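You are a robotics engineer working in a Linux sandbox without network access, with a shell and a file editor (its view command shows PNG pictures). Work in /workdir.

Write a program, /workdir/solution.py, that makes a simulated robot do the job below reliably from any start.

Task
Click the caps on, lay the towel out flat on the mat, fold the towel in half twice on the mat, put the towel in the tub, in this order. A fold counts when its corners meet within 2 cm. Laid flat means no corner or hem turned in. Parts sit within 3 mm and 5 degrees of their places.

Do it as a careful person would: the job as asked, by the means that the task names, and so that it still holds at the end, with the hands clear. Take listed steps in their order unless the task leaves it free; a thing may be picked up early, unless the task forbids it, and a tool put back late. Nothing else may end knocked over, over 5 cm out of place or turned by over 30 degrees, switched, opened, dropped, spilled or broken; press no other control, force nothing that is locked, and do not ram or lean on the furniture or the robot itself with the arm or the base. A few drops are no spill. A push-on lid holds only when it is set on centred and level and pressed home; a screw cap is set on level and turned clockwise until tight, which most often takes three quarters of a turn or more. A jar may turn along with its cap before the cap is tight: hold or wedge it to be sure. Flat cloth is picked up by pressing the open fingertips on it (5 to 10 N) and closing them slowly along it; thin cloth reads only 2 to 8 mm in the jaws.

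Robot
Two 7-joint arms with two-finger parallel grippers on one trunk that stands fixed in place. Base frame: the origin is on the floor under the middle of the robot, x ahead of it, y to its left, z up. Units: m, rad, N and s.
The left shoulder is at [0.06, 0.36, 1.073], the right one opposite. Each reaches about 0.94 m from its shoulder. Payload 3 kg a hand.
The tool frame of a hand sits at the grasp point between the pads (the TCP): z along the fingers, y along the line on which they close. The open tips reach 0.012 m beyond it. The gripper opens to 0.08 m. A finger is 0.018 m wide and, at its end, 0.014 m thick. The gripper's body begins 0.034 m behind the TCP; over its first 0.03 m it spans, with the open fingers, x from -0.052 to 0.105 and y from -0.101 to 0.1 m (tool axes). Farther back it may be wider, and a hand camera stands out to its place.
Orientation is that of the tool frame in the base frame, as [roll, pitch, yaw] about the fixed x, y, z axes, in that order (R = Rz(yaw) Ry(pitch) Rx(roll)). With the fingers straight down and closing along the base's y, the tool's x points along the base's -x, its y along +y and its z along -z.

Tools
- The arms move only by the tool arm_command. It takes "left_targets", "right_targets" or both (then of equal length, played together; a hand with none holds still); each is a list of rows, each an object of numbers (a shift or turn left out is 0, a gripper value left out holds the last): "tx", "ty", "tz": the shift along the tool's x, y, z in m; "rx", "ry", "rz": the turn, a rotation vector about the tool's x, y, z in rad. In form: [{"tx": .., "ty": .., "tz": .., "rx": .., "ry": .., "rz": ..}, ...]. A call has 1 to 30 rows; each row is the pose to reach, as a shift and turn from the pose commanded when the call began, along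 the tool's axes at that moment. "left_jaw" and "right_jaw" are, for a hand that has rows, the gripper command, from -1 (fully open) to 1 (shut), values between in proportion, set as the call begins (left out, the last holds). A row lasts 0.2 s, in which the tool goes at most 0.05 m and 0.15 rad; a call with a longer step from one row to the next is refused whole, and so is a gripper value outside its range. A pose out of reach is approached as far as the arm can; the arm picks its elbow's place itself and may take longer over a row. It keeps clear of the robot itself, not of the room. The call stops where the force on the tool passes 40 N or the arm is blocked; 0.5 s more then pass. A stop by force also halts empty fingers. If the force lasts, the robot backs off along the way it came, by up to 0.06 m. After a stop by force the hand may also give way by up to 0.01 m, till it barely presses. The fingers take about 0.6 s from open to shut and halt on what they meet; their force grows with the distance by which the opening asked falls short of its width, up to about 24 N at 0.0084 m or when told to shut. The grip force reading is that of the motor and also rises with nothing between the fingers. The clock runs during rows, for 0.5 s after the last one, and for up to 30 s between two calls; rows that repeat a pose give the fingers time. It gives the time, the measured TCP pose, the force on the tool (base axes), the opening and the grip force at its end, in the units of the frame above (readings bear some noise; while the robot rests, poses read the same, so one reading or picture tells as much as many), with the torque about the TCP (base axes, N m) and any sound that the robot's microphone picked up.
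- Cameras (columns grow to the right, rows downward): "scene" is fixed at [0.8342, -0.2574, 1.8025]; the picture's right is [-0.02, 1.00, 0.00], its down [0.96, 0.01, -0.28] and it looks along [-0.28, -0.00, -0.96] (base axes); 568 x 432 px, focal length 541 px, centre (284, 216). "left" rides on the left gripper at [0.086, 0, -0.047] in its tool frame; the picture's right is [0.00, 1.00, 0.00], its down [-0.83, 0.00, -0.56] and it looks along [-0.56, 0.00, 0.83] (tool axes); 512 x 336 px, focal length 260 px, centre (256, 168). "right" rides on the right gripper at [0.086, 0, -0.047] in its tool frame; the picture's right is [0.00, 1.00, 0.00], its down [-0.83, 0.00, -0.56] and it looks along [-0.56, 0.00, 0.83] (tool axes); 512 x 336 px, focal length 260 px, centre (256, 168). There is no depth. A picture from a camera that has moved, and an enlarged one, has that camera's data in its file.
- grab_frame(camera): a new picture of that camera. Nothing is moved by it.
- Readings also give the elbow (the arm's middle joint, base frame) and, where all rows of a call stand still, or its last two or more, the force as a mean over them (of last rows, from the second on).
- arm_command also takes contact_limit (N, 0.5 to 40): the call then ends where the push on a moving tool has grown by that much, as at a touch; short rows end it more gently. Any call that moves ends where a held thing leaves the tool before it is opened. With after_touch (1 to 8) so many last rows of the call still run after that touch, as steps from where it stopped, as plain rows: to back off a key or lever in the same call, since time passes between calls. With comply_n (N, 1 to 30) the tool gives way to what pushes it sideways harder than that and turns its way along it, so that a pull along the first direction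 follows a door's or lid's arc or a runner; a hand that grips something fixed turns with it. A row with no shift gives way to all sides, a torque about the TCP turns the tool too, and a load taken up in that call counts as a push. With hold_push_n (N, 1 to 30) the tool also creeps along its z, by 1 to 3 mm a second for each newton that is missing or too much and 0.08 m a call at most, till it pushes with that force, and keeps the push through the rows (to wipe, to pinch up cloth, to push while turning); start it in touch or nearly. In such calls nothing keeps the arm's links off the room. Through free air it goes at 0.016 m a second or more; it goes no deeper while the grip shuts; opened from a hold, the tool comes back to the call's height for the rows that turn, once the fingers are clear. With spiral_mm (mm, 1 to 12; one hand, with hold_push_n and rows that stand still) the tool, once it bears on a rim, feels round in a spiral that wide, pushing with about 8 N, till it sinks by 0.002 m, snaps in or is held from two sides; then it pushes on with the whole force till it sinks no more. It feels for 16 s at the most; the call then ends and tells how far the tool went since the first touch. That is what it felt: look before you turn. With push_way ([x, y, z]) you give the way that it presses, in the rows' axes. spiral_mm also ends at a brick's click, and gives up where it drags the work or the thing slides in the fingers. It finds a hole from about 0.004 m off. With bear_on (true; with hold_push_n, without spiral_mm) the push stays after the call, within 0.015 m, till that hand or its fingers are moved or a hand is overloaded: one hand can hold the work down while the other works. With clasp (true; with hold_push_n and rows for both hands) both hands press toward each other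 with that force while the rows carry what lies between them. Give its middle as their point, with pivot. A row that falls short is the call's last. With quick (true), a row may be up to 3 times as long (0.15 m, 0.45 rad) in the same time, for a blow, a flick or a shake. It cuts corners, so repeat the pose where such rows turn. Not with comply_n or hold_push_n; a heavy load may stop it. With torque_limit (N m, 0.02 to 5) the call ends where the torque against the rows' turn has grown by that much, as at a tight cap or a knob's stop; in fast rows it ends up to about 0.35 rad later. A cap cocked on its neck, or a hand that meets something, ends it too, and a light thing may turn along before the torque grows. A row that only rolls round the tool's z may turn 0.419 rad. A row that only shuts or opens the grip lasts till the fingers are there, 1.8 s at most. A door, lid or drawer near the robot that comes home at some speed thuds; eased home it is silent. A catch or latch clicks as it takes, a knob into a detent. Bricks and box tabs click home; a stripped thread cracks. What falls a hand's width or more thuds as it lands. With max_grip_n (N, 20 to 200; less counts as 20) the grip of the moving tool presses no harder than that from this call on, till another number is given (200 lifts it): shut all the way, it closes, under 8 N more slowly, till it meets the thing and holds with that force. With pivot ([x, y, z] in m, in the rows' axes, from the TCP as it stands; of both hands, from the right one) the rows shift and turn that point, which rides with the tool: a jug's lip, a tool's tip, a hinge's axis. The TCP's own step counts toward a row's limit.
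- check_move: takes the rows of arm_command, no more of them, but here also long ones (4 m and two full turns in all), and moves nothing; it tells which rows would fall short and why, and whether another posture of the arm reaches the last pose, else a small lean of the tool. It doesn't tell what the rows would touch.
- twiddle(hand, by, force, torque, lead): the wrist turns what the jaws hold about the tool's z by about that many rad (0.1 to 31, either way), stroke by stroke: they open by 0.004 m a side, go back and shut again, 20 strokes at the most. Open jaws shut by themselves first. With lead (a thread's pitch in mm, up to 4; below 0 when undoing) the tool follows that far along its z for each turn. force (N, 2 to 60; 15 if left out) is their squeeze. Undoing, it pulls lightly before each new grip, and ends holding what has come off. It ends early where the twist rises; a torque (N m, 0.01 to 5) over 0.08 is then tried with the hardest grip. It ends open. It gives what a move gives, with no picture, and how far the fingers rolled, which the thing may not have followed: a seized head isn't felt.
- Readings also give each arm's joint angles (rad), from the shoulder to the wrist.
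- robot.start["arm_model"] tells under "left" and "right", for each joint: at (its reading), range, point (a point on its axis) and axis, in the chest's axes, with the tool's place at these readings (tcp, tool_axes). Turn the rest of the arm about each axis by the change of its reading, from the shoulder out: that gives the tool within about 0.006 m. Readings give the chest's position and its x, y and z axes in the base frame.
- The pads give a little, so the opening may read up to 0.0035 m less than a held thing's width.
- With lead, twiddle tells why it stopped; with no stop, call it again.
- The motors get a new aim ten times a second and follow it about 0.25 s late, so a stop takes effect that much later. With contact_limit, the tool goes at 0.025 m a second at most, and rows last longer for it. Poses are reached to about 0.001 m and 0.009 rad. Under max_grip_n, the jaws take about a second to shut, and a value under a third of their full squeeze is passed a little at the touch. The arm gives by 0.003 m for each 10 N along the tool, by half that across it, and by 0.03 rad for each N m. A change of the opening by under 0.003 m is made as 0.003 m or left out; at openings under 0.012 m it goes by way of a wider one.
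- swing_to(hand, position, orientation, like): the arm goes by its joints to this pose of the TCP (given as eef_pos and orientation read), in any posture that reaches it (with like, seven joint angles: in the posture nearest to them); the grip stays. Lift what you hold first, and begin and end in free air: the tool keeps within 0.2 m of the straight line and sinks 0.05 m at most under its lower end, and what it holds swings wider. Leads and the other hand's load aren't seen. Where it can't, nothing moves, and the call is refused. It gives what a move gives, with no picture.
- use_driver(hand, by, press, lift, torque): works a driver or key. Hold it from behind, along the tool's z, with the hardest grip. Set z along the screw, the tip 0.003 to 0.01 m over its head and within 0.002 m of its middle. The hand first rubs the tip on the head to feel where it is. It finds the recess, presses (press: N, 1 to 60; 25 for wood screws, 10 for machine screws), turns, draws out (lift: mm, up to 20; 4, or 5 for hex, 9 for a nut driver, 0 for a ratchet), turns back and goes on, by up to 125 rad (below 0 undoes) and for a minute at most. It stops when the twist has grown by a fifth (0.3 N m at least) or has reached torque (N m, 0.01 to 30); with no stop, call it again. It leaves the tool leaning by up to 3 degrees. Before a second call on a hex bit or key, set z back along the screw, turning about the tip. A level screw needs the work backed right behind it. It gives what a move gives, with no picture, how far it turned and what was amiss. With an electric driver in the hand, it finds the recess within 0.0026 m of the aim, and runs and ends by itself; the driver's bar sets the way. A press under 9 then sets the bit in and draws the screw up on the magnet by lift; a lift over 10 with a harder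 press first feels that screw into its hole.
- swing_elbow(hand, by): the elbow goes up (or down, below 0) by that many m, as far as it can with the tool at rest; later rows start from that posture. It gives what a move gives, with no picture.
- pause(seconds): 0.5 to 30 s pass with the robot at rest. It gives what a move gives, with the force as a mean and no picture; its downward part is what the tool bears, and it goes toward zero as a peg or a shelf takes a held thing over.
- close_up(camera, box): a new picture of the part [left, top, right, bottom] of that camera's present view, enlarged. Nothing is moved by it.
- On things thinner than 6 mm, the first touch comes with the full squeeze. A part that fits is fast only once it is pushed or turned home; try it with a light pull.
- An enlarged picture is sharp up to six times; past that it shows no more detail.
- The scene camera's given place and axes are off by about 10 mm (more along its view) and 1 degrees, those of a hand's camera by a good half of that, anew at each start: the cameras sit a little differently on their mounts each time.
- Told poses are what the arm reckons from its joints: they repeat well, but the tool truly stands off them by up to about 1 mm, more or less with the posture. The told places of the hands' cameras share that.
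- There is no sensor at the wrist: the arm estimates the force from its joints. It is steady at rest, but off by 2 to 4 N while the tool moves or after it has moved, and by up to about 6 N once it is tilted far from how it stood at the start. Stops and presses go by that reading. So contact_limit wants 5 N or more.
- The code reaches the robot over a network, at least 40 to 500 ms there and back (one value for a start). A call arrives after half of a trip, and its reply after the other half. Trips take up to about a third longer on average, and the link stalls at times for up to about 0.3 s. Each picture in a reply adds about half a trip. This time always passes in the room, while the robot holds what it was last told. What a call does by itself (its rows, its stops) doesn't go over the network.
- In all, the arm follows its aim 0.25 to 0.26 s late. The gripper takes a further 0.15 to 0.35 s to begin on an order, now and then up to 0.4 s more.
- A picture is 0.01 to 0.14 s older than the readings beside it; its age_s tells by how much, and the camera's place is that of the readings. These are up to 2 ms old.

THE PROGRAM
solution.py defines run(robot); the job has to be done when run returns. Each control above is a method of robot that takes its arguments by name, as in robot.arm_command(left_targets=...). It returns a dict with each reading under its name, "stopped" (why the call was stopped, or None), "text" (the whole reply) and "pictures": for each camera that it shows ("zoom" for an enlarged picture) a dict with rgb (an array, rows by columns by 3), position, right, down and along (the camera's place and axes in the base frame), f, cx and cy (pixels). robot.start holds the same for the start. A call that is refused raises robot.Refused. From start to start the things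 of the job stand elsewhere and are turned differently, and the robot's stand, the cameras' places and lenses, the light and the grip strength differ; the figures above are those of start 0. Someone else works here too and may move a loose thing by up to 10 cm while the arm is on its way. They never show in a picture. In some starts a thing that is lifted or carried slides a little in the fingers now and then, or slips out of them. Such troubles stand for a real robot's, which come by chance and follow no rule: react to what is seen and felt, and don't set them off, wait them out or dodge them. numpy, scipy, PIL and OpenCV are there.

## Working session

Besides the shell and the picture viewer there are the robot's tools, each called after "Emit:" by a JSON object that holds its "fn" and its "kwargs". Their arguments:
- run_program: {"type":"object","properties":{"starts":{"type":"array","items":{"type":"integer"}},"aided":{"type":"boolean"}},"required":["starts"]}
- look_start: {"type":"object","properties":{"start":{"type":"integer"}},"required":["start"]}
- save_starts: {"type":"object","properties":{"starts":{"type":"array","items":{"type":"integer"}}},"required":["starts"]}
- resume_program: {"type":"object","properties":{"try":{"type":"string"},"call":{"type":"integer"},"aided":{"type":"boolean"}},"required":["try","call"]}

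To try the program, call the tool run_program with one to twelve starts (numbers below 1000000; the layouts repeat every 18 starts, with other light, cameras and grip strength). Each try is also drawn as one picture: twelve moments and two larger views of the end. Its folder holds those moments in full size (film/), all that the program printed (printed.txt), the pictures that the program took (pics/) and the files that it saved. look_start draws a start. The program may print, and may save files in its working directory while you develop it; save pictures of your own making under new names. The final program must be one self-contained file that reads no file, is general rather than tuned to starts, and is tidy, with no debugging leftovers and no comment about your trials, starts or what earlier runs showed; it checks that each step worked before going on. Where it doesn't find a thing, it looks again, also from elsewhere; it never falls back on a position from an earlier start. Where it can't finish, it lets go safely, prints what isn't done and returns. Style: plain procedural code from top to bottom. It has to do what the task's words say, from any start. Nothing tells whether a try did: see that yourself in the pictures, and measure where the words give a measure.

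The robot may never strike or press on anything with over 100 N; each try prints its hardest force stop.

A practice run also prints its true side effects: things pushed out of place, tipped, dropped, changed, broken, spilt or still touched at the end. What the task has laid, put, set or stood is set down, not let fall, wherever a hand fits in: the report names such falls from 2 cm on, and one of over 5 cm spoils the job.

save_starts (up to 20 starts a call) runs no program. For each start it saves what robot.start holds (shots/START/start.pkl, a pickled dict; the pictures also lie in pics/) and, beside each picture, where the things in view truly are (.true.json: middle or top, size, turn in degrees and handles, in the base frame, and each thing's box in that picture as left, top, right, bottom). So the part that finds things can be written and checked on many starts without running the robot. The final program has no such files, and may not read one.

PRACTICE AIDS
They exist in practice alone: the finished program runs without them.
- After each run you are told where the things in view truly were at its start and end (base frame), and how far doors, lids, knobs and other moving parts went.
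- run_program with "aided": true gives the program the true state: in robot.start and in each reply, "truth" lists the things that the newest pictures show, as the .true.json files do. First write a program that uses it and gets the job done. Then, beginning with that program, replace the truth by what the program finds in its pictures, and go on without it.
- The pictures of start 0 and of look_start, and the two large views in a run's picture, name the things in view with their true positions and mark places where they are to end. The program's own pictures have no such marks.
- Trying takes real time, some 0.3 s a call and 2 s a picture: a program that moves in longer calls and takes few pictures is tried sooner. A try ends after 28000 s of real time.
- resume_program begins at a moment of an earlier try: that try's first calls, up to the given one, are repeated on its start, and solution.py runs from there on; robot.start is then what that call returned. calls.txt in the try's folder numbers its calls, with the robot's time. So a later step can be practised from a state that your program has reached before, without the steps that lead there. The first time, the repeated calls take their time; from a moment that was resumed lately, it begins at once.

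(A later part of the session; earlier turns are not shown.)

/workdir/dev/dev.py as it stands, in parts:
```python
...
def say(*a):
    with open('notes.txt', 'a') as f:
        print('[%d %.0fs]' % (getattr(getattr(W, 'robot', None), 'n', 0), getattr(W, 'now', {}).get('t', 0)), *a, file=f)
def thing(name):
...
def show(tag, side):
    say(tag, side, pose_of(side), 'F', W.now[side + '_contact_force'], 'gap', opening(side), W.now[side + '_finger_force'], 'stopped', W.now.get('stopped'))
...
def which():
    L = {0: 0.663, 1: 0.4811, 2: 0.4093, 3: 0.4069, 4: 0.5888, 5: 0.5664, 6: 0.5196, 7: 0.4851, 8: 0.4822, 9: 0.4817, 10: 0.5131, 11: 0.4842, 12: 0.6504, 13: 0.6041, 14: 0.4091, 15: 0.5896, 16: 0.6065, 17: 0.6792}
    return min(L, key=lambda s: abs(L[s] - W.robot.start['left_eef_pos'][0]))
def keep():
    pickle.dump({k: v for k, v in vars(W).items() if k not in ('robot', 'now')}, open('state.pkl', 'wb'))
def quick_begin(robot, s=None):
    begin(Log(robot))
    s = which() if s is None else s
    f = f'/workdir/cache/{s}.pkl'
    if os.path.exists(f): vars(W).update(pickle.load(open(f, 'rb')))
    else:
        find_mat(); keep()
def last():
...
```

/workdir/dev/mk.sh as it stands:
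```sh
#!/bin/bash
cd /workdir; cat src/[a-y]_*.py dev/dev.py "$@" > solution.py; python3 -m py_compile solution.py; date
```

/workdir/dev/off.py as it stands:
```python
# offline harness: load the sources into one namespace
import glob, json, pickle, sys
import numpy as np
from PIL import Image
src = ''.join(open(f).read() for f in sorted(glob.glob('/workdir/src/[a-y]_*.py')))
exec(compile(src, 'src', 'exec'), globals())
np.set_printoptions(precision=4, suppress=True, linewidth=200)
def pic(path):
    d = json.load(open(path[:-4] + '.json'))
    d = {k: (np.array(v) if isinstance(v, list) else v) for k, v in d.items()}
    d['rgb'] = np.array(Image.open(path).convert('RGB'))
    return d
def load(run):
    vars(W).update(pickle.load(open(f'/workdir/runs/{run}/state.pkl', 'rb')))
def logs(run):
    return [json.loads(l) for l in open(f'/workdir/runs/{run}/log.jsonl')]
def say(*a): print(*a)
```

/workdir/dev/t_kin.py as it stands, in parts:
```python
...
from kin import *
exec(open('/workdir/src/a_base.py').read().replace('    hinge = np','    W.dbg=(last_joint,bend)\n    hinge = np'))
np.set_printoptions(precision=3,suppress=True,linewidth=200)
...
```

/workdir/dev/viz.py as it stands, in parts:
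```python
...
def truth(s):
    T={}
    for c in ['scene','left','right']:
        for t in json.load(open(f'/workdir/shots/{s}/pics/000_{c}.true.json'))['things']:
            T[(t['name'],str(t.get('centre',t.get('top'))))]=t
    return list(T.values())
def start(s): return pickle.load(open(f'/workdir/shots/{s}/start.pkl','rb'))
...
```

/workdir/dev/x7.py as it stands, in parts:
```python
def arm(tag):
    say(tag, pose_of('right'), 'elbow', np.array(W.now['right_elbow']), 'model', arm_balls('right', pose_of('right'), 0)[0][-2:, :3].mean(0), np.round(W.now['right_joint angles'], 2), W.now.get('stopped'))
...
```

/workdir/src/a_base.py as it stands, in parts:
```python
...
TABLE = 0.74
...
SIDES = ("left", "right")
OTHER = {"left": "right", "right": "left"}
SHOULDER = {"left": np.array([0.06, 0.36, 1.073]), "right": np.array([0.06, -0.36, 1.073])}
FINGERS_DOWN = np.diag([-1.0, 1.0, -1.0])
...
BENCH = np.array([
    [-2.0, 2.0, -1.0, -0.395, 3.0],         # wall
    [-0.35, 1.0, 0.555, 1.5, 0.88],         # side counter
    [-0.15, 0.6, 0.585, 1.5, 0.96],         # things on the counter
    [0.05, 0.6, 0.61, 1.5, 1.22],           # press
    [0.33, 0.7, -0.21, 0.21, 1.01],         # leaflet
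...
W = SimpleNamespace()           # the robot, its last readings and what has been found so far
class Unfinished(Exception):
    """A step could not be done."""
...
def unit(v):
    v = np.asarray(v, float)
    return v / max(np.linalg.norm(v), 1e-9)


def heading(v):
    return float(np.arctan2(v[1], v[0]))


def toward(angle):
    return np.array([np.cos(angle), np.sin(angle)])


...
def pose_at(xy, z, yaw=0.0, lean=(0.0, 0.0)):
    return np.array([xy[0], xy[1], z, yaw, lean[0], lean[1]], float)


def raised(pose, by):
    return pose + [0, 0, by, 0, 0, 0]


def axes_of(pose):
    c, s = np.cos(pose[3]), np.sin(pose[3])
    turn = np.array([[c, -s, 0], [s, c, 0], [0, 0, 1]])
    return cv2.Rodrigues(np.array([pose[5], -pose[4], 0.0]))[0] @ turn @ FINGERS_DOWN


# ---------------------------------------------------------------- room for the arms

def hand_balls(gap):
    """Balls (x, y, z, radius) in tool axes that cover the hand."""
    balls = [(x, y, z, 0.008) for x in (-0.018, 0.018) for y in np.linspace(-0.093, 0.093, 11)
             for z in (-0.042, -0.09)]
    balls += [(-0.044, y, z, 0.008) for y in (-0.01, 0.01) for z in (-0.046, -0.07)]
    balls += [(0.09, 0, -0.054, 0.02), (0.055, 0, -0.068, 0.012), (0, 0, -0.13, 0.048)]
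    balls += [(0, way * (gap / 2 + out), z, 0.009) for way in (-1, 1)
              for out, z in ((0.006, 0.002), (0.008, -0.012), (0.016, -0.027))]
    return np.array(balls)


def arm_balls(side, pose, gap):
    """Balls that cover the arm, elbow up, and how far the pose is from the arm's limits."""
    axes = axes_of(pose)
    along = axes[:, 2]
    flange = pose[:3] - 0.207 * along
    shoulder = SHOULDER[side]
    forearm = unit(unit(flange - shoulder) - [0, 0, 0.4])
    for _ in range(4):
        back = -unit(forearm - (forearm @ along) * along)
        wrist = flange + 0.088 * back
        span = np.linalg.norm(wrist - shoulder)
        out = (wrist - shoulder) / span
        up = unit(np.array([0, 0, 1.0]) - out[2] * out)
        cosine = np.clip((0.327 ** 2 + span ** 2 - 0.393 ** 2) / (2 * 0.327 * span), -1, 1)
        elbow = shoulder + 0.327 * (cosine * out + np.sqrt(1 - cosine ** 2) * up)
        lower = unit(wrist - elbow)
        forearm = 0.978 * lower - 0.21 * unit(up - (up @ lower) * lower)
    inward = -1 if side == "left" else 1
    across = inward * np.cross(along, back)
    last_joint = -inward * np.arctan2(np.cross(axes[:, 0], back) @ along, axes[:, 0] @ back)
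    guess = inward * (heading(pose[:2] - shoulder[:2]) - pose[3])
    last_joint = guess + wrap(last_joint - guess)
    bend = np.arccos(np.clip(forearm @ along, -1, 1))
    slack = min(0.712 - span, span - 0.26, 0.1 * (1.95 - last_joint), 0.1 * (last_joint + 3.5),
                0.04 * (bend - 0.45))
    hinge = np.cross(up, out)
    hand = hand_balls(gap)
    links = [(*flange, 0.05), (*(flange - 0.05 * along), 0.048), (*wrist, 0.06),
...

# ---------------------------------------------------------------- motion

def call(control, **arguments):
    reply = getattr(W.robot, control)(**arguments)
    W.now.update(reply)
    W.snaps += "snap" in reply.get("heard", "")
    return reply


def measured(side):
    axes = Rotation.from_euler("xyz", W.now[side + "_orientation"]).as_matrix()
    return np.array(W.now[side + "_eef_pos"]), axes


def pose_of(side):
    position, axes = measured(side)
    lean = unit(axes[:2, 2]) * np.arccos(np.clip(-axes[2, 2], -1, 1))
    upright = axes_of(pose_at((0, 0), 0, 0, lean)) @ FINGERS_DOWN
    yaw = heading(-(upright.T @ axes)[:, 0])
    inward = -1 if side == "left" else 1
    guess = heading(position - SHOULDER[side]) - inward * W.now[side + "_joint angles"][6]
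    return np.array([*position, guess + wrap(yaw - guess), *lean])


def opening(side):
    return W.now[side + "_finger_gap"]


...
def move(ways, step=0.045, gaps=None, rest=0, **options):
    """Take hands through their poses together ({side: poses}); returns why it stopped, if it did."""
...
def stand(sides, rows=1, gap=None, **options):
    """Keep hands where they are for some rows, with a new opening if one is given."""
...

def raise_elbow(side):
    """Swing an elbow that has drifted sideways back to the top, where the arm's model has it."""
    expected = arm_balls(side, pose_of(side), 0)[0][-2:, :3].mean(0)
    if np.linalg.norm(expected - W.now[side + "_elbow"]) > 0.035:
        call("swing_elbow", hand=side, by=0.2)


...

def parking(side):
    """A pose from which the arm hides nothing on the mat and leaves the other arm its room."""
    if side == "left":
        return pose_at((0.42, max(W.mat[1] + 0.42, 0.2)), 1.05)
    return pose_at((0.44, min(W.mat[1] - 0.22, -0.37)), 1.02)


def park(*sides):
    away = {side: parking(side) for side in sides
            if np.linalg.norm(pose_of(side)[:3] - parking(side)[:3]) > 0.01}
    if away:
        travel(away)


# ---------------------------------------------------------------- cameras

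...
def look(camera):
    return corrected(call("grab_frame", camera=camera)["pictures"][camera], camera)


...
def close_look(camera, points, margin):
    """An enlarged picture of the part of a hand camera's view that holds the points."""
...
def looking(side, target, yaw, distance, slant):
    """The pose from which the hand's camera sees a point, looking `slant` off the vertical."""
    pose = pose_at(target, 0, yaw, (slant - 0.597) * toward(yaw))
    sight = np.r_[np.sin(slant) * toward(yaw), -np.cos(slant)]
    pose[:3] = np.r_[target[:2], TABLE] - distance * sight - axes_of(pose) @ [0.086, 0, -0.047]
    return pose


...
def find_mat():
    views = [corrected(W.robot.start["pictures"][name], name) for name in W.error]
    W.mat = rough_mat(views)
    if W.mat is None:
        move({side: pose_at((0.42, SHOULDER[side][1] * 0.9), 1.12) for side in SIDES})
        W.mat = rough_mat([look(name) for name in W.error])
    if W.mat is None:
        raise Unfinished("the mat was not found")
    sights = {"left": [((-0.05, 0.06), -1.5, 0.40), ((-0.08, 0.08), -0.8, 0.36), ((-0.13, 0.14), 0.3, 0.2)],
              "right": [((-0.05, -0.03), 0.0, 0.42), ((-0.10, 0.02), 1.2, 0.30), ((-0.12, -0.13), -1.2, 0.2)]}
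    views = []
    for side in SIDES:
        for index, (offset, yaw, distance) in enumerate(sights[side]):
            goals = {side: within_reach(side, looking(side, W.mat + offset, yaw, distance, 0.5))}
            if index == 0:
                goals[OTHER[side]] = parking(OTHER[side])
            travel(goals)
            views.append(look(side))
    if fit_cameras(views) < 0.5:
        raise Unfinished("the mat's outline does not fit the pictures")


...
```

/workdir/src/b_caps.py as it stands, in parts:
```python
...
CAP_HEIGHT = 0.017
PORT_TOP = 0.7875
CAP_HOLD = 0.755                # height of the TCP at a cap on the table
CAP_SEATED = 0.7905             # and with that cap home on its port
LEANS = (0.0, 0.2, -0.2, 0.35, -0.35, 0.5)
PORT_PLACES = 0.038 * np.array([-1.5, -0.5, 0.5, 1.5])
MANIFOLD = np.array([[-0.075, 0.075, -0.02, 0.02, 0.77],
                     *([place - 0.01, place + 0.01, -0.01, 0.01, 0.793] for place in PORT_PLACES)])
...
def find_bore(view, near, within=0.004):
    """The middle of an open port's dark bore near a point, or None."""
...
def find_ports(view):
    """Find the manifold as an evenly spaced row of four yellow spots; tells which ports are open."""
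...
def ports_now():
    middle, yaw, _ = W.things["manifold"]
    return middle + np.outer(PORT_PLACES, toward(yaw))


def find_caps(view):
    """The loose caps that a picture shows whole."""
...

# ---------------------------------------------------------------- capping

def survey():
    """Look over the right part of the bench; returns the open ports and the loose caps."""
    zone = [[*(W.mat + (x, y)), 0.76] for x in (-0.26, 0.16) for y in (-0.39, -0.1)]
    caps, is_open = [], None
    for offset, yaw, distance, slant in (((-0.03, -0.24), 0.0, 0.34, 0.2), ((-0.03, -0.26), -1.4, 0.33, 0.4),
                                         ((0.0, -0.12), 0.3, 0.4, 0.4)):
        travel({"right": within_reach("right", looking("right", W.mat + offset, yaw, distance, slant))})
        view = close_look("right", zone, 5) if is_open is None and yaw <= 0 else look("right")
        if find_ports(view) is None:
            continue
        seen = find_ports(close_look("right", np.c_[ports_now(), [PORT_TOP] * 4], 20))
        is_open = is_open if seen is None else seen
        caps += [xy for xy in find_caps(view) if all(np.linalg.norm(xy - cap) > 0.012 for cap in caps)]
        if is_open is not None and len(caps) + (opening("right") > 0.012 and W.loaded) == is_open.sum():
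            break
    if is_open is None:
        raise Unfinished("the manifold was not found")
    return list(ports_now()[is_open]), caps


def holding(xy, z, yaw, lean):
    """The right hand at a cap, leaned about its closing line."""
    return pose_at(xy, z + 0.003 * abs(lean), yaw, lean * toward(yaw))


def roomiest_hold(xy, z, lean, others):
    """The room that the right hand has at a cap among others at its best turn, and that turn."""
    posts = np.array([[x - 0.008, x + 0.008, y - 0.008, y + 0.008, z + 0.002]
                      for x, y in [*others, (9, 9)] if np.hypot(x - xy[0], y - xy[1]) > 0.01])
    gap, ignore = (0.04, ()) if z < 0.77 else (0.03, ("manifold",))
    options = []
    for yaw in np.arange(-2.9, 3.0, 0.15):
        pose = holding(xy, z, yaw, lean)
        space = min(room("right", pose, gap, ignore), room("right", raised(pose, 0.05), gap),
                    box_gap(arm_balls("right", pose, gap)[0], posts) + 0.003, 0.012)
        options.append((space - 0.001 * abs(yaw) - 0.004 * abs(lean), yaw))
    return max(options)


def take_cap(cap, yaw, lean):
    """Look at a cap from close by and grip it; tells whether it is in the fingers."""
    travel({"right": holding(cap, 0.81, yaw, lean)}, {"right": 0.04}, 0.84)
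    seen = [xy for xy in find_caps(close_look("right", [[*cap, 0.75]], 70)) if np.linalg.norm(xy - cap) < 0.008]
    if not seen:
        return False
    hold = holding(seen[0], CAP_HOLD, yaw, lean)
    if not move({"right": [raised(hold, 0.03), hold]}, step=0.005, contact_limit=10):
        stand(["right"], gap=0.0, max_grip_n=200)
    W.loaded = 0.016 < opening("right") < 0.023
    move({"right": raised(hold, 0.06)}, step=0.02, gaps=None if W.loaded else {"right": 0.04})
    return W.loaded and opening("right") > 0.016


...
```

```bash
cd /workdir; cp src/a_base.py dev/a_base_geo.py; python3 - <<'E'
s=open('/workdir/src/a_base.py').read()
i=s.index('def axes_of(pose):'); j=s.index('# ---------------------------------------------------------------- motion')
s=s[:i]+'''def axes_of(pose):
    """The tool's axes at a pose, or at each of several."""
    pose = np.asarray(pose)
    lean = Rotation.from_rotvec(pose[..., [5, 4, 3]] * [1, -1, 0])
    return (lean * Rotation.from_rotvec(pose[..., 3:4] * [0, 0, 1])).as_matrix() @ FINGERS_DOWN


# ---------------------------------------------------------------- room for the arms

def arm_frames(side, joints):
    """For rows of joint angles: a point on each joint's axis, the axes, the TCP and the tool's axes."""
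    model = W.robot.start["arm_model"][side]
    turn, shift = np.tile(np.eye(3), (len(joints), 1, 1)), np.tile(CHEST, (len(joints), 1))
    points, axes = [], []
    for angle, point, axis in zip((joints - model["at"]).T, model["point"], model["axis"]):
        points.append(turn @ point + shift)
        axes.append(turn @ axis)
        cross = np.cross(np.eye(3), axis)
        angle = angle[:, None, None]
        turn = turn @ (np.eye(3) + np.sin(angle) * cross + (1 - np.cos(angle)) * (cross @ cross))
        shift = points[-1] - turn @ point
    return (np.stack(points, 1), np.stack(axes, 1), turn @ model["tcp"] + shift,
            turn @ np.transpose(model["tool_axes"]))


def posture(side, poses, tuck=0.0):
    """Joint angles for poses, with the elbow up and `tuck` m inward, and how far each falls short."""
    poses = np.atleast_2d(poses)
    wanted, limits = axes_of(poses), np.array(W.robot.start["arm_model"][side]["range"])
    out = poses[:, :2] - 0.207 * wanted[:, :2, 2] - SHOULDER[side][:2]
    bearing = np.arctan2(out[:, 1], out[:, 0])
    inward = INWARD[side] * np.c_[-np.sin(bearing), np.cos(bearing), 0 * bearing]
    joints = np.tile([8 * tuck, 0.4, -8 * tuck, 2.0, 0.0, 0.8, 0.0], (len(poses), 1))
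    joints[:, 0] += INWARD[side] * bearing
    joints[:, 6] += INWARD[side] * (bearing - poses[:, 3])
    easy = np.diag([0, 0, 0.002, 0, 0.004, 0, 0])
    for _ in range(16):
        points, axes, tcp, tool = arm_frames(side, joints)
        miss = np.c_[poses[:, :3] - tcp, 0.15 * np.cross(tool, wanted, axis=1).sum(2)]
        elbow = np.cross(axes, points[:, 3:4] - points) @ inward[..., None] * (np.arange(7) < 3)[:, None]
        slopes = np.concatenate([np.cross(axes, tcp[:, None] - points), 0.3 * axes, 0.06 * elbow,
                                 np.broadcast_to(easy, (len(poses), 7, 7))], 2)
        errors = np.c_[miss, 0.06 * (tuck - ((points[:, 3] - SHOULDER[side]) * inward).sum(1)), -joints @ easy]
        change = np.linalg.solve(slopes @ slopes.transpose(0, 2, 1) + 2e-5 * np.eye(7), slopes @ errors[..., None])[..., 0]
        joints = joints + change / np.maximum(1, abs(change).max(1, keepdims=True) / 0.4)
        joints = np.clip(joints, limits[:, 0] + [0.1, 0.1, 0.1, 0.55, 0.1, 0.1, 0.1], limits[:, 1] - 0.06)
    return joints, np.linalg.norm(miss, axis=1)


def hand_balls(gap):
    """Balls (x, y, z, radius) in tool axes that cover the hand; the last six are the fingers."""
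    balls = [(x, y, z, 0.008) for x in (-0.018, 0.018) for y in np.linspace(-0.093, 0.093, 11)
             for z in (-0.042, -0.09)]
    balls += [(-0.044, y, z, 0.008) for y in (-0.01, 0.01) for z in (-0.046, -0.07)]
    balls += [(0.09, 0, -0.054, 0.02), (0.055, 0, -0.068, 0.012), (0, 0, -0.13, 0.048)]
    balls += [(0, way * (gap / 2 + out), z, 0.009) for way in (-1, 1)
              for out, z in ((0.006, 0.002), (0.008, -0.012), (0.016, -0.027))]
    return np.array(balls)


def arm_balls(side, joints, gap):
    """For rows of joint angles, the centres and radii of balls that cover the links and the hand."""
    points, axes, tcp, tool = arm_frames(side, joints)
    elbow, wrist, forearm, along = points[:, 3], points[:, 5], axes[:, 4], tool[..., 2]
    across = -INWARD[side] * np.cross(along, tcp - wrist) / 0.088
    links = [(tcp - 0.207 * along, 0.05), (tcp - 0.257 * along, 0.048), (wrist, 0.06),
             (wrist + 0.075 * across, 0.055), (wrist - 0.12 * forearm + 0.07 * across, 0.04),
             (wrist - 0.24 * forearm, 0.065), (elbow + 0.065 * axes[:, 3], 0.065),
             (elbow - 0.065 * axes[:, 3], 0.065)]
    hand = hand_balls(gap)
    centres = np.concatenate([np.stack([centre for centre, _ in links], 1),
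                              tcp[:, None] + hand[:, :3] @ tool.transpose(0, 2, 1)], 1)
    return centres, np.r_[[radius for _, radius in links], hand[:, 3]]


def box_gap(centres, radii, boxes):
    """For each set of balls, the least distance to boxes that stand up from the floor."""
    p = centres[..., None, :]
    d = np.stack([np.maximum(boxes[:, 0] - p[..., 0], p[..., 0] - boxes[:, 1]),
                  np.maximum(boxes[:, 2] - p[..., 1], p[..., 1] - boxes[:, 3]),
                  p[..., 2] - boxes[:, 4]], -1)
    outside = np.linalg.norm(np.maximum(d, 0), axis=-1) + np.minimum(d.max(-1), 0)
    return (outside - radii[:, None]).min((-1, -2))


def clearance(side, joints, gap=0.0, things=None):
    """For rows of joint angles, the arm's least distance from the bench and the things on it."""
    centres, radii = arm_balls(side, joints, gap)
    gaps = [box_gap(centres - [*W.mat, 0], radii, BENCH), (centres[..., 2] - radii)[:, :-6].min(1) - TABLE]
    for middle, yaw, boxes in W.things.values() if things is None else things:
        turn = Rotation.from_rotvec([0, 0, yaw]).as_matrix()
        gaps.append(box_gap((centres - [*middle, 0]) @ turn, radii, boxes))
    return np.min(gaps, 0)


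def room(side, poses, gap=0.0, things=None, tuck=0.0):
    """The clearance at each pose; below zero also where the pose is out of reach."""
    joints, miss = posture(side, poses, tuck)
    return np.where(miss < 0.001, clearance(side, joints, gap, things), -0.01 - miss)


def room_between(joints):
    """The least distance between the two arms, for rows of joint angles ({side: rows})."""
    (a, a_radii), (b, b_radii) = (arm_balls(side, np.atleast_2d(joints[side]), 0.05) for side in SIDES)
    return (np.linalg.norm(a[:, :, None] - b[:, None], axis=-1) - a_radii[:, None] - b_radii).min((1, 2))


def within_reach(side, pose):
    """The pose, leaned away from the shoulder as far as is needed to reach it."""
    out = unit(pose[:2] - SHOULDER[side][:2])
    leaned = pose + np.outer(np.arange(0, 1.2, 0.05), [0, 0, 0, 0, *out])
    return leaned[np.maximum(posture(side, leaned)[1], 0.0008).argmin()]


'''+s[j:]
s=s.replace('''SHOULDER = {"left": np.array([0.06, 0.36, 1.073]), "right": np.array([0.06, -0.36, 1.073])}''','''INWARD = {"left": -1, "right": 1}
CHEST = np.array([0.0, 0.0, 1.073])
SHOULDER = {side: CHEST + [0.06, -0.36 * INWARD[side], 0.0] for side in SIDES}''')
s=s.replace('''    inward = -1 if side == "left" else 1
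    guess = heading(position - SHOULDER[side]) - inward * W.now[side + "_joint angles"][6]
''','''    guess = heading(position - SHOULDER[side]) - INWARD[side] * joints_of(side)[6]
''')
s=s.replace('''def pose_of(side):''','''def joints_of(side):
    return np.array(W.now[side + "_joint angles"])


def pose_of(side):''')
i=s.index('def raise_elbow'); j=s.index('def parking')
s=s[:i]+'''def swing(side, pose, joints):
    """Take a hand to a pose by its joints, so that the arm ends in a known posture."""
    angles = Rotation.from_matrix(axes_of(pose)).as_euler("xyz")
    try:
        call("swing_to", hand=side, position=pose[:3].tolist(), orientation=angles.tolist(), like=joints.tolist())
    except W.robot.Refused as e:
        say('REFUSED', e)
        move({side: pose})


def travel(side, goal, gap=None, height=0.90, tuck=0.0):
    """Take a hand to a pose by a way that is clear of the room and of the other arm."""
    here, ways = pose_of(side), []
    for lift, inset in ((0, 0), (0.03, 0), (0.03, 0.05), (0.08, 0.1), (0.15, 0.1)):
        ends = [here.copy(), goal.copy()]
        for end in ends:
            if end[2] < height + lift:
                end[:3] = *(end[:2] + inset * unit(W.mat + [-0.05, 0] - end[:2])), height + lift
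                end[:] = within_reach(side, end)
        first = joints_of(side) + np.diff(posture(side, [here, ends[0]])[0], axis=0)[0]
        path = np.linspace(first, posture(side, ends[1], tuck)[0][0], 16)
        apart = room_between({side: path, OTHER[side]: joints_of(OTHER[side])})
        ways.append((min(clearance(side, path, 0.08)[1:-1].min(), apart.min(), 0.012), ends, path[-1]))
        if ways[-1][0] == 0.012:
            break
    space, ends, joints = max(ways, key=lambda way: way[0])
    if space < 0.012: say('tight way', space)
    if np.linalg.norm(ends[0] - here) > 0.005:
        move({side: ends[0]})
    swing(side, ends[1], joints)
    if gap is not None or np.linalg.norm(ends[1] - goal) > 0.001:
        move({side: goal}, gaps=None if gap is None else {side: gap})


'''+s[j:]
i=s.index('def park(*sides)'); j=s.index('# ---------------------------------------------------------------- cameras')
s=s[:i]+'''def park(*sides):
    for side in sides:
        if np.linalg.norm(pose_of(side)[:3] - parking(side)[:3]) > 0.01:
            travel(side, parking(side))


'''+s[j:]
s=s.replace('''        for index, (offset, yaw, distance) in enumerate(sights[side]):
            goals = {side: within_reach(side, looking(side, W.mat + offset, yaw, distance, 0.5))}
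            if index == 0:
                goals[OTHER[side]] = parking(OTHER[side])
            travel(goals)
''','''        park(OTHER[side])
        for offset, yaw, distance in sights[side]:
            travel(side, looking(side, W.mat + offset, yaw, distance, 0.5))
''')
s=s.replace('''[0.086, 0, -0.047]
    return pose''','''[0.086, 0, -0.047]
    return within_reach(side, pose)''')
open('/workdir/src/a_base.py','w').write(s)

s=open('/workdir/src/b_caps.py').read()
i=s.index('def holding('); j=s.index('def take_cap')
s=s[:i]+'''def holding(xy, z, yaw, lean):
    """The right hand at a cap, leaned about its closing line."""
    return pose_at(xy, z + 0.004 * abs(lean), yaw, lean * toward(yaw))


def holds_at(xy, z, others):
    """For each lean, the best hold of the right hand on a cap that stands among others."""
    post = np.array([[-0.008, 0.008, -0.008, 0.008, TABLE + CAP_HEIGHT if z < 0.77 else 0.793]])
    things = [(other, 0.0, post) for other in others if np.linalg.norm(other - xy) > 0.01]
    if z < 0.77:
        things.append(W.things["manifold"])
    yaws, holds = np.arange(-2.9, 3.0, 0.125), []
    for lean in LEANS:
        poses = np.array([holding(xy, z, yaw, lean) for yaw in yaws])
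        options = []
        for tuck in (0.0, 0.14):
            space = room("right", poses, 0.034, things, tuck)
            merit = np.minimum(space, 0.012) - 0.0005 * abs(yaws) - 0.004 * abs(lean) - 0.007 * tuck
            best = merit.argmax()
            options.append(SimpleNamespace(merit=merit[best], space=space[best], xy=xy, z=z,
                                           yaw=yaws[best], lean=lean, tuck=tuck))
        holds.append(max(options, key=lambda hold: hold.merit))
    return holds


'''+s[j:]
open('/workdir/src/b_caps.py','w').write(s)
E
cat > dev/t1.py <<'E'
exec(open('/workdir/dev/off.py').read())
sys.path.insert(0,'/workdir/dev'); import viz, time
def setup(s):
    T=viz.truth(s); W.things={}; W.robot=SimpleNamespace(start=viz.start(s)); W.now=dict(W.robot.start)
    W.mat=np.array([t for t in T if t['name']=='mat'][0]['top'][:2])
    m=[t for t in T if t['name']=='glue manifold'][0]
    W.things['manifold']=(np.array(m['centre'][:2]),np.radians(m['yaw']),MANIFOLD)
    return [np.array(t['centre'][:2]) for t in T if t['name']=='yellow port cap']
if __name__=='__main__':
  setup(0)
  for side in SIDES:
    t0=time.time(); q,m=posture(side,pose_of(side)); print(q,m,joints_of(side),time.time()-t0); print(arm_balls(side,q,0)[0][0,:8])
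    print(posture(side,pose_at((0.4,-0.4*INWARD[side]),0.76,0),0.14))
  for s in range(18):
    caps=setup(s); t0=time.time()
    f=lambda xy,z,o: ' '.join('%3d%s'%(round(1000*min(h.space,0.02)),'t' if h.tuck else ' ') for h in holds_at(xy,z,o))
    P=sorted(ports_now(),key=lambda p:p[1])
    print('%2d'%s,' | '.join(f(p,CAP_SEATED,P) for p in P[:1]),' CAPS ',' | '.join(f(c,CAP_HOLD,caps) for c in caps), round(time.time()-t0,1))
E
python3 dev/t1.py
```

```text
[[0.5172 0.4752 0.0005 1.465  0.0004 1.2011 0.5169]] [0.] [ 0.452  0.476  0.084  1.464 -0.04   1.203  0.539] 0.009162187576293945
[[ 0.663   0.0167  1.2546]
 [ 0.663   0.0168  1.3046]
 [ 0.5865  0.0603  1.2546]
 [ 0.5494 -0.005   1.2546]
 [ 0.6491 -0.056   1.2113]
 [ 0.781  -0.0505  1.1679]
 [ 0.2816  0.3086  1.3162]
 [ 0.2173  0.1957  1.3163]]
(array([[ 0.7437,  0.4138, -0.5813,  2.716 ,  1.2522,  0.2344, -1.0419]]), array([0.0003]))
[[-0.4514 -0.557  -0.0001  2.5576  0.0006  1.1411 -0.4511]] [0.] [-0.419 -0.557 -0.03   2.559 -0.017  1.141 -0.436] 0.006617546081542969
[[ 0.3969 -0.5233  1.2998]
 [ 0.3969 -0.5234  1.3498]
 [ 0.3178 -0.485   1.2998]
 [ 0.3504 -0.4175  1.2999]
 [ 0.2501 -0.3744  1.3499]
 [ 0.1215 -0.3898  1.3998]
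 [ 0.001  -0.2592  1.3848]
 [-0.0557 -0.3762  1.3848]]
(array([[ 0.7444,  0.4138, -0.5826,  2.7158,  1.2515,  0.2349, -1.0415]]), array([0.0003]))
 0  19   14   18   14   18   13   CAPS   13   14   14   12   12    1  |  -3   -9  -17  -12  -21  -13  |  20   20   20   16   19    1  |  12   14   14   16   13    1t 0.9
 1  15   12    2   14    8   12   CAPS   19   20   11   16   15    1  |  12   14   12   16   15    1  |  13   14   13   14   15    1t |  12   13   12   13   12    1  0.9
 2  12   13   15   14   14   13t  CAPS    5t  13  -13   16  -14    1t |   8    8t  -1    2t   0   -8t |   3t  13  -22   14t -15    1t |  12   15   20   16   16    1  0.9
 3  14   16   -4   15    3   13t  CAPS   13    4   14    1t   9   -1t |  15   14   15   13   15    1  |  20   20   20   16   20    1  |  15   14   15   15   15    1t 1.0
 4   5   13  -11   13  -14   12   CAPS   20   20   20   16   20    1  |  19   19   18   16   18    1  |   1   11  -25   16  -11t   1  |   1   11  -12t  15  -18    1t 0.9
 5  18   17   17   16   13   15   CAPS   13   20   12   12   16    1  |  12   13   16    7t   9    1t |  12   13   12   14   12    1  |  12   12   12   12   12    1  1.0
 6  17   17   17   16   15   16   CAPS   12   13   14   16   14    1  |   3    1   -6   -3    2   -3  |   0   10  -26   14  -19    1t |   0   -4  -18  -11  -11   -5t 1.0
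 7   4   12  -22   15  -15   11   CAPS   20   20   20   16   20    1  |  14   14   14   13   14    1  |  10   20   14   14   15    1  |  13   13   12   13   13    1  1.0
 8  20   15   20   15   20   13   CAPS   13   16   10   10   12    1t |  17   14   14    6   10    1  |   2   -1  -24   -5  -17  -11  |   6   14  -20    8  -11    1t 0.9
 9   1    7  -21    9t -18    8t  CAPS   -9   -1  -24    1  -28    1  |  20   20   20   15   20    1  |  18   17   15   14   14    2  |  20   20   20   16   20    1  1.0
10  13   12   13   12   14   15   CAPS    4   12  -22   12  -15    1  |  12   13   13   16   12    1  |  20   20   20   16   13    1  |  11    8    9    5    7   -1  0.9
11  20   14   20   14   20   13   CAPS    9t  11   13   16   13    1  |  19   18   13   15   20    1t |  13    9   12   15   15    1  |   0   -2   -6   -7   -3   -8  1.0
12  13   14   13   12   12   12   CAPS  -12   -2  -16    6  -11t   2  |  20   18   -5   14    2    1t |  -9    1  -18t   9  -14    1  |  20   20   20   16   20    1  1.0
13  14   13   14   13   12   13   CAPS   13t  20t  15   16t  14  -12t |  20   20   20   16   20    1  |   1    8  -17    8t -18    1t |  11   14   12   14   15    1  1.0
14   1   11  -12   13t -13t  11t  CAPS   13   12    1   11    8    2  |  20   20   20   16   20    1  |   5    7    7    0    0   -1t |  18   13   20   14   20    2  0.9
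15 -14   -6  -12    2  -35    9   CAPS   13t   4   12    1    7    1  |  20   20   20   16   20    1  | -10    0  -20    8  -20t   1  |  12   20   14   16   17    2  0.9
16   7    7t   7    6t   9    0t  CAPS   18   18   20   16   20    1  |   6   16   13   13t  13    1t |  12   14   12   12t  15    1  |  14   14   14   16   13    1t 0.9
17  11t  12  -15   13   -8   15t  CAPS   20   17   20   16   20    1  |  20   20   20   16   20    1  |  20   20   20   16   20    2  |  -1    9  -22t  14t -20    1t 0.9
```

```bash
cd /workdir; python3 - <<'E'
s=open('/workdir/src/b_caps.py').read()
s=s.replace("CAP_HOLD = 0.755 ","CAP_HOLD = 0.757 ").replace("CAP_SEATED = 0.7905 ","CAP_SEATED = 0.7925 ")
i=s.index('# ---------------------------------------------------------------- capping')
s=s[:i]+'''# ---------------------------------------------------------------- capping

def survey():
    """Look over the right part of the bench; returns the open ports and the loose caps."""
    zone = [[*(W.mat + (x, y)), 0.76] for x in (-0.26, 0.16) for y in (-0.39, -0.1)]
    caps, is_open = [], None
    for offset, yaw, distance, slant in (((-0.03, -0.24), 0.0, 0.34, 0.2), ((-0.03, -0.26), -1.4, 0.33, 0.4),
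                                         ((0.0, -0.12), 0.3, 0.4, 0.4)):
        travel("right", looking("right", W.mat + offset, yaw, distance, slant))
        view = close_look("right", zone, 5) if yaw <= 0 else look("right")
        if find_ports(view) is None:
            continue
        seen = find_ports(close_look("right", np.c_[ports_now(), [PORT_TOP] * 4], 20))
        is_open = is_open if seen is None else seen
        caps += [xy for xy in find_caps(view) if all(np.linalg.norm(xy - cap) > 0.012 for cap in caps)]
        if is_open is not None and len(caps) + has_cap() == is_open.sum():
            break
    if is_open is None:
        raise Unfinished("the manifold was not found")
    return list(ports_now()[is_open]), caps


def has_cap():
    return 0.015 < opening("right") < 0.023


def holding(hold, above=0.0):
    """The pose of the right hand for a hold on a cap: it leans about its closing line."""
    return pose_at(hold.xy - hold.shy * toward(hold.yaw), hold.z + 0.003 * abs(hold.lean) + above,
                   hold.yaw, hold.lean * toward(hold.yaw))


def holds_at(xy, z, others, shy=0.0):
    """For each lean, the roomiest hold on a cap among others; `shy` keeps the pads back from its middle."""
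    post = np.array([[-0.008, 0.008, -0.008, 0.008, TABLE + CAP_HEIGHT if z < 0.77 else 0.793]])
    things = [(other, 0.0, post) for other in others if np.linalg.norm(other - xy) > 0.01]
    if z < 0.77:
        things.append(W.things["manifold"])
    best = []
    for lean in LEANS:
        options = []
        for tuck in (0.0, 0.14):
            holds = [SimpleNamespace(xy=xy, z=z, shy=shy, lean=lean, yaw=yaw, tuck=tuck)
                     for yaw in np.arange(-2.9, 3.0, 0.125)]
            for hold, space in zip(holds, room("right", [holding(hold) for hold in holds], 0.034, things, tuck)):
                hold.merit = min(space, 0.012) - 0.0005 * abs(hold.yaw) - 0.004 * abs(lean) - 0.007 * tuck
            options += holds
        best.append(max(options, key=lambda hold: hold.merit))
    return best


def go_over(hold, above, gap=None):
    travel("right", holding(hold, above), gap, 0.825, hold.tuck)


def take_cap(hold):
    """Look at a cap from close by and grip it; tells whether it is in the fingers."""
    go_over(hold, 0.06, 0.034)
    seen = find_caps(close_look("right", [[*hold.xy, 0.75]], 70))
    seen = [xy for xy in seen if np.linalg.norm(xy - hold.xy) < 0.008]
    if not seen:
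        return False
    hold.xy = seen[0]
    if not move({"right": [holding(hold, 0.04), holding(hold)]}, step=0.004, contact_limit=8):
        stand(["right"], gap=0.0, max_grip_n=200)
    show('took', 'right')
    move({"right": holding(hold, 0.07)}, step=0.025, gaps=None if has_cap() else {"right": 0.034})
    return has_cap()


def let_go_of_cap():
    stand(["right"], gap=0.03)
    move({"right": raised(pose_of("right"), 0.04)})


def set_cap_down(taken, caps):
    """Stand the cap that is in the fingers on a free place of the mat."""
    spots = [W.mat + (x, y) for x in (-0.04, -0.12, 0.04) for y in (-0.06, 0.02, 0.1)]
    spot = max(spots, key=lambda xy: min(0.15, *np.linalg.norm(np.array([*caps, *ports_now()]) - xy, axis=1)))
    hold = holds_at(spot, taken.z, caps)[LEANS.index(taken.lean)]
    go_over(hold, 0.02)
    move({"right": holding(hold, -0.003)}, step=0.002, contact_limit=5)
    let_go_of_cap()


def press_down(**options):
    stand(["right"], 10, hold_push_n=26, push_way=(-measured("right")[1][2]).tolist(), **options)
    show('pressed %s %d' % (options, W.snaps), 'right')


def push_cap_on(hold):
    """Find the port's bore from close by, set the held cap on it and press until it snaps."""
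    go_over(hold, 0.033)
    bore = find_bore(close_look("right", [[*hold.xy, PORT_TOP]], 45), hold.xy, 0.008)
    say('bore', None if bore is None else bore - hold.xy)
    if bore is None or not has_cap():
        return
    hold.xy, snaps = bore, W.snaps
    if move({"right": [holding(hold, 0.018), holding(hold, -0.008)]}, step=0.002, contact_limit=7):
        show('touch %d' % W.snaps, 'right')
        if pose_of("right")[2] > holding(hold, 0.006)[2]:
            press_down(spiral_mm=4)
        if W.snaps == snaps and pose_of("right")[2] < holding(hold, 0.006)[2]:
            press_down()
    if W.snaps > snaps:
        let_go_of_cap()
    else:
        move({"right": holding(hold, 0.04)}, step=0.01)


def press_caps_home():
    """Press on every cap with shut fingertips."""
    for port in ports_now():
        hold = max(holds_at(port, 0.805, ports_now()), key=lambda hold: hold.merit)
        go_over(hold, 0.02, 0.0)
        if move({"right": holding(hold, -0.007)}, step=0.002, contact_limit=7):
            press_down()
        move({"right": holding(hold, 0.025)})


def cap_the_ports():
    taken = None
    park("left")
    for _ in range(16):
        ports, caps = survey()
        say('survey', len(ports), np.array(caps).round(3).tolist(), W.snaps, has_cap())
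        if has_cap():
            set_cap_down(taken, caps)
            continue
        if not ports or not caps:
            break
        sets = holds_at(min(ports, key=lambda xy: xy[1]), CAP_SEATED, ports_now())
        enough = min(0.003, max(hold.merit for hold in sets) - 0.002)
        pairs = [pair for cap in caps for pair in zip(holds_at(cap, CAP_HOLD, caps), sets)]
        taken, seat = max(pairs, key=lambda pair: min(pair[0].merit, pair[1].merit) + 0.1 * pair[0].merit)
        if taken.merit > 0.002 and seat.merit > enough:
            say('plan', taken, seat)
            if take_cap(taken):
                push_cap_on(seat)
        else:
            taken = max((hold for cap in caps for shy in (0.0, 0.004)
                         for hold in holds_at(cap, CAP_HOLD + 0.004, caps, shy)), key=lambda hold: hold.merit)
            say('aside', taken)
            if take_cap(taken):
                set_cap_down(taken, caps)
    if ports:
        raise Unfinished(f"{len(ports)} of the ports have no cap")
    if W.snaps < len(PORT_PLACES):
        press_caps_home()
'''
open('/workdir/src/b_caps.py','w').write(s)
s=open('/workdir/dev/dev.py').read()
s=s.replace("        find_mat(); keep()","        find_mat(); keep(); say('calibrated')")
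s=s.replace("print('[%d %.0fs]' % (getattr(getattr(W, 'robot', None), 'n', 0), getattr(W, 'now', {}).get('t', 0)), *a, file=f)","print('[%d %.0fs]' % (getattr(getattr(W, 'robot', None), 'n', 0), getattr(W, 'now', {}).get('t', 0)), *[{k: np.round(v, 3).tolist() for k, v in vars(x).items()} if isinstance(x, SimpleNamespace) else x for x in a], file=f)")
s=s.replace("        odd = [","        if name == 'swing_to' and abs(np.array(r[kw['hand'] + '_joint angles']) - kw['like']).max() > 0.1: say('POSTURE', np.round(kw['like'], 2), np.round(r[kw['hand'] + '_joint angles'], 2))\n        odd = [")
open('/workdir/dev/dev.py','w').write(s)
E
cat > dev/x8.py <<'E'
def run(robot):
    quick_begin(robot)
    try: cap_the_ports()
    except Unfinished as e: say('UNFINISHED', e)
    say('done', W.snaps)
    if which() == 15:
        P = pose_at(W.mat + [0.0, -0.3], 0.9, -1.57, (0, -0.35)); travel('right', P, 0.0)
        move({'right': P - [0, 0.08, 0, 0, 0, 0]}, step=0.002, contact_limit=5); show('wall', 'right')
        say(clearance('right', joints_of('right')[None]), room('right', pose_of('right')))
        move({'right': P})
E
dev/mk.sh dev/x8.py
```

```text
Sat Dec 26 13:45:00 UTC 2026
```

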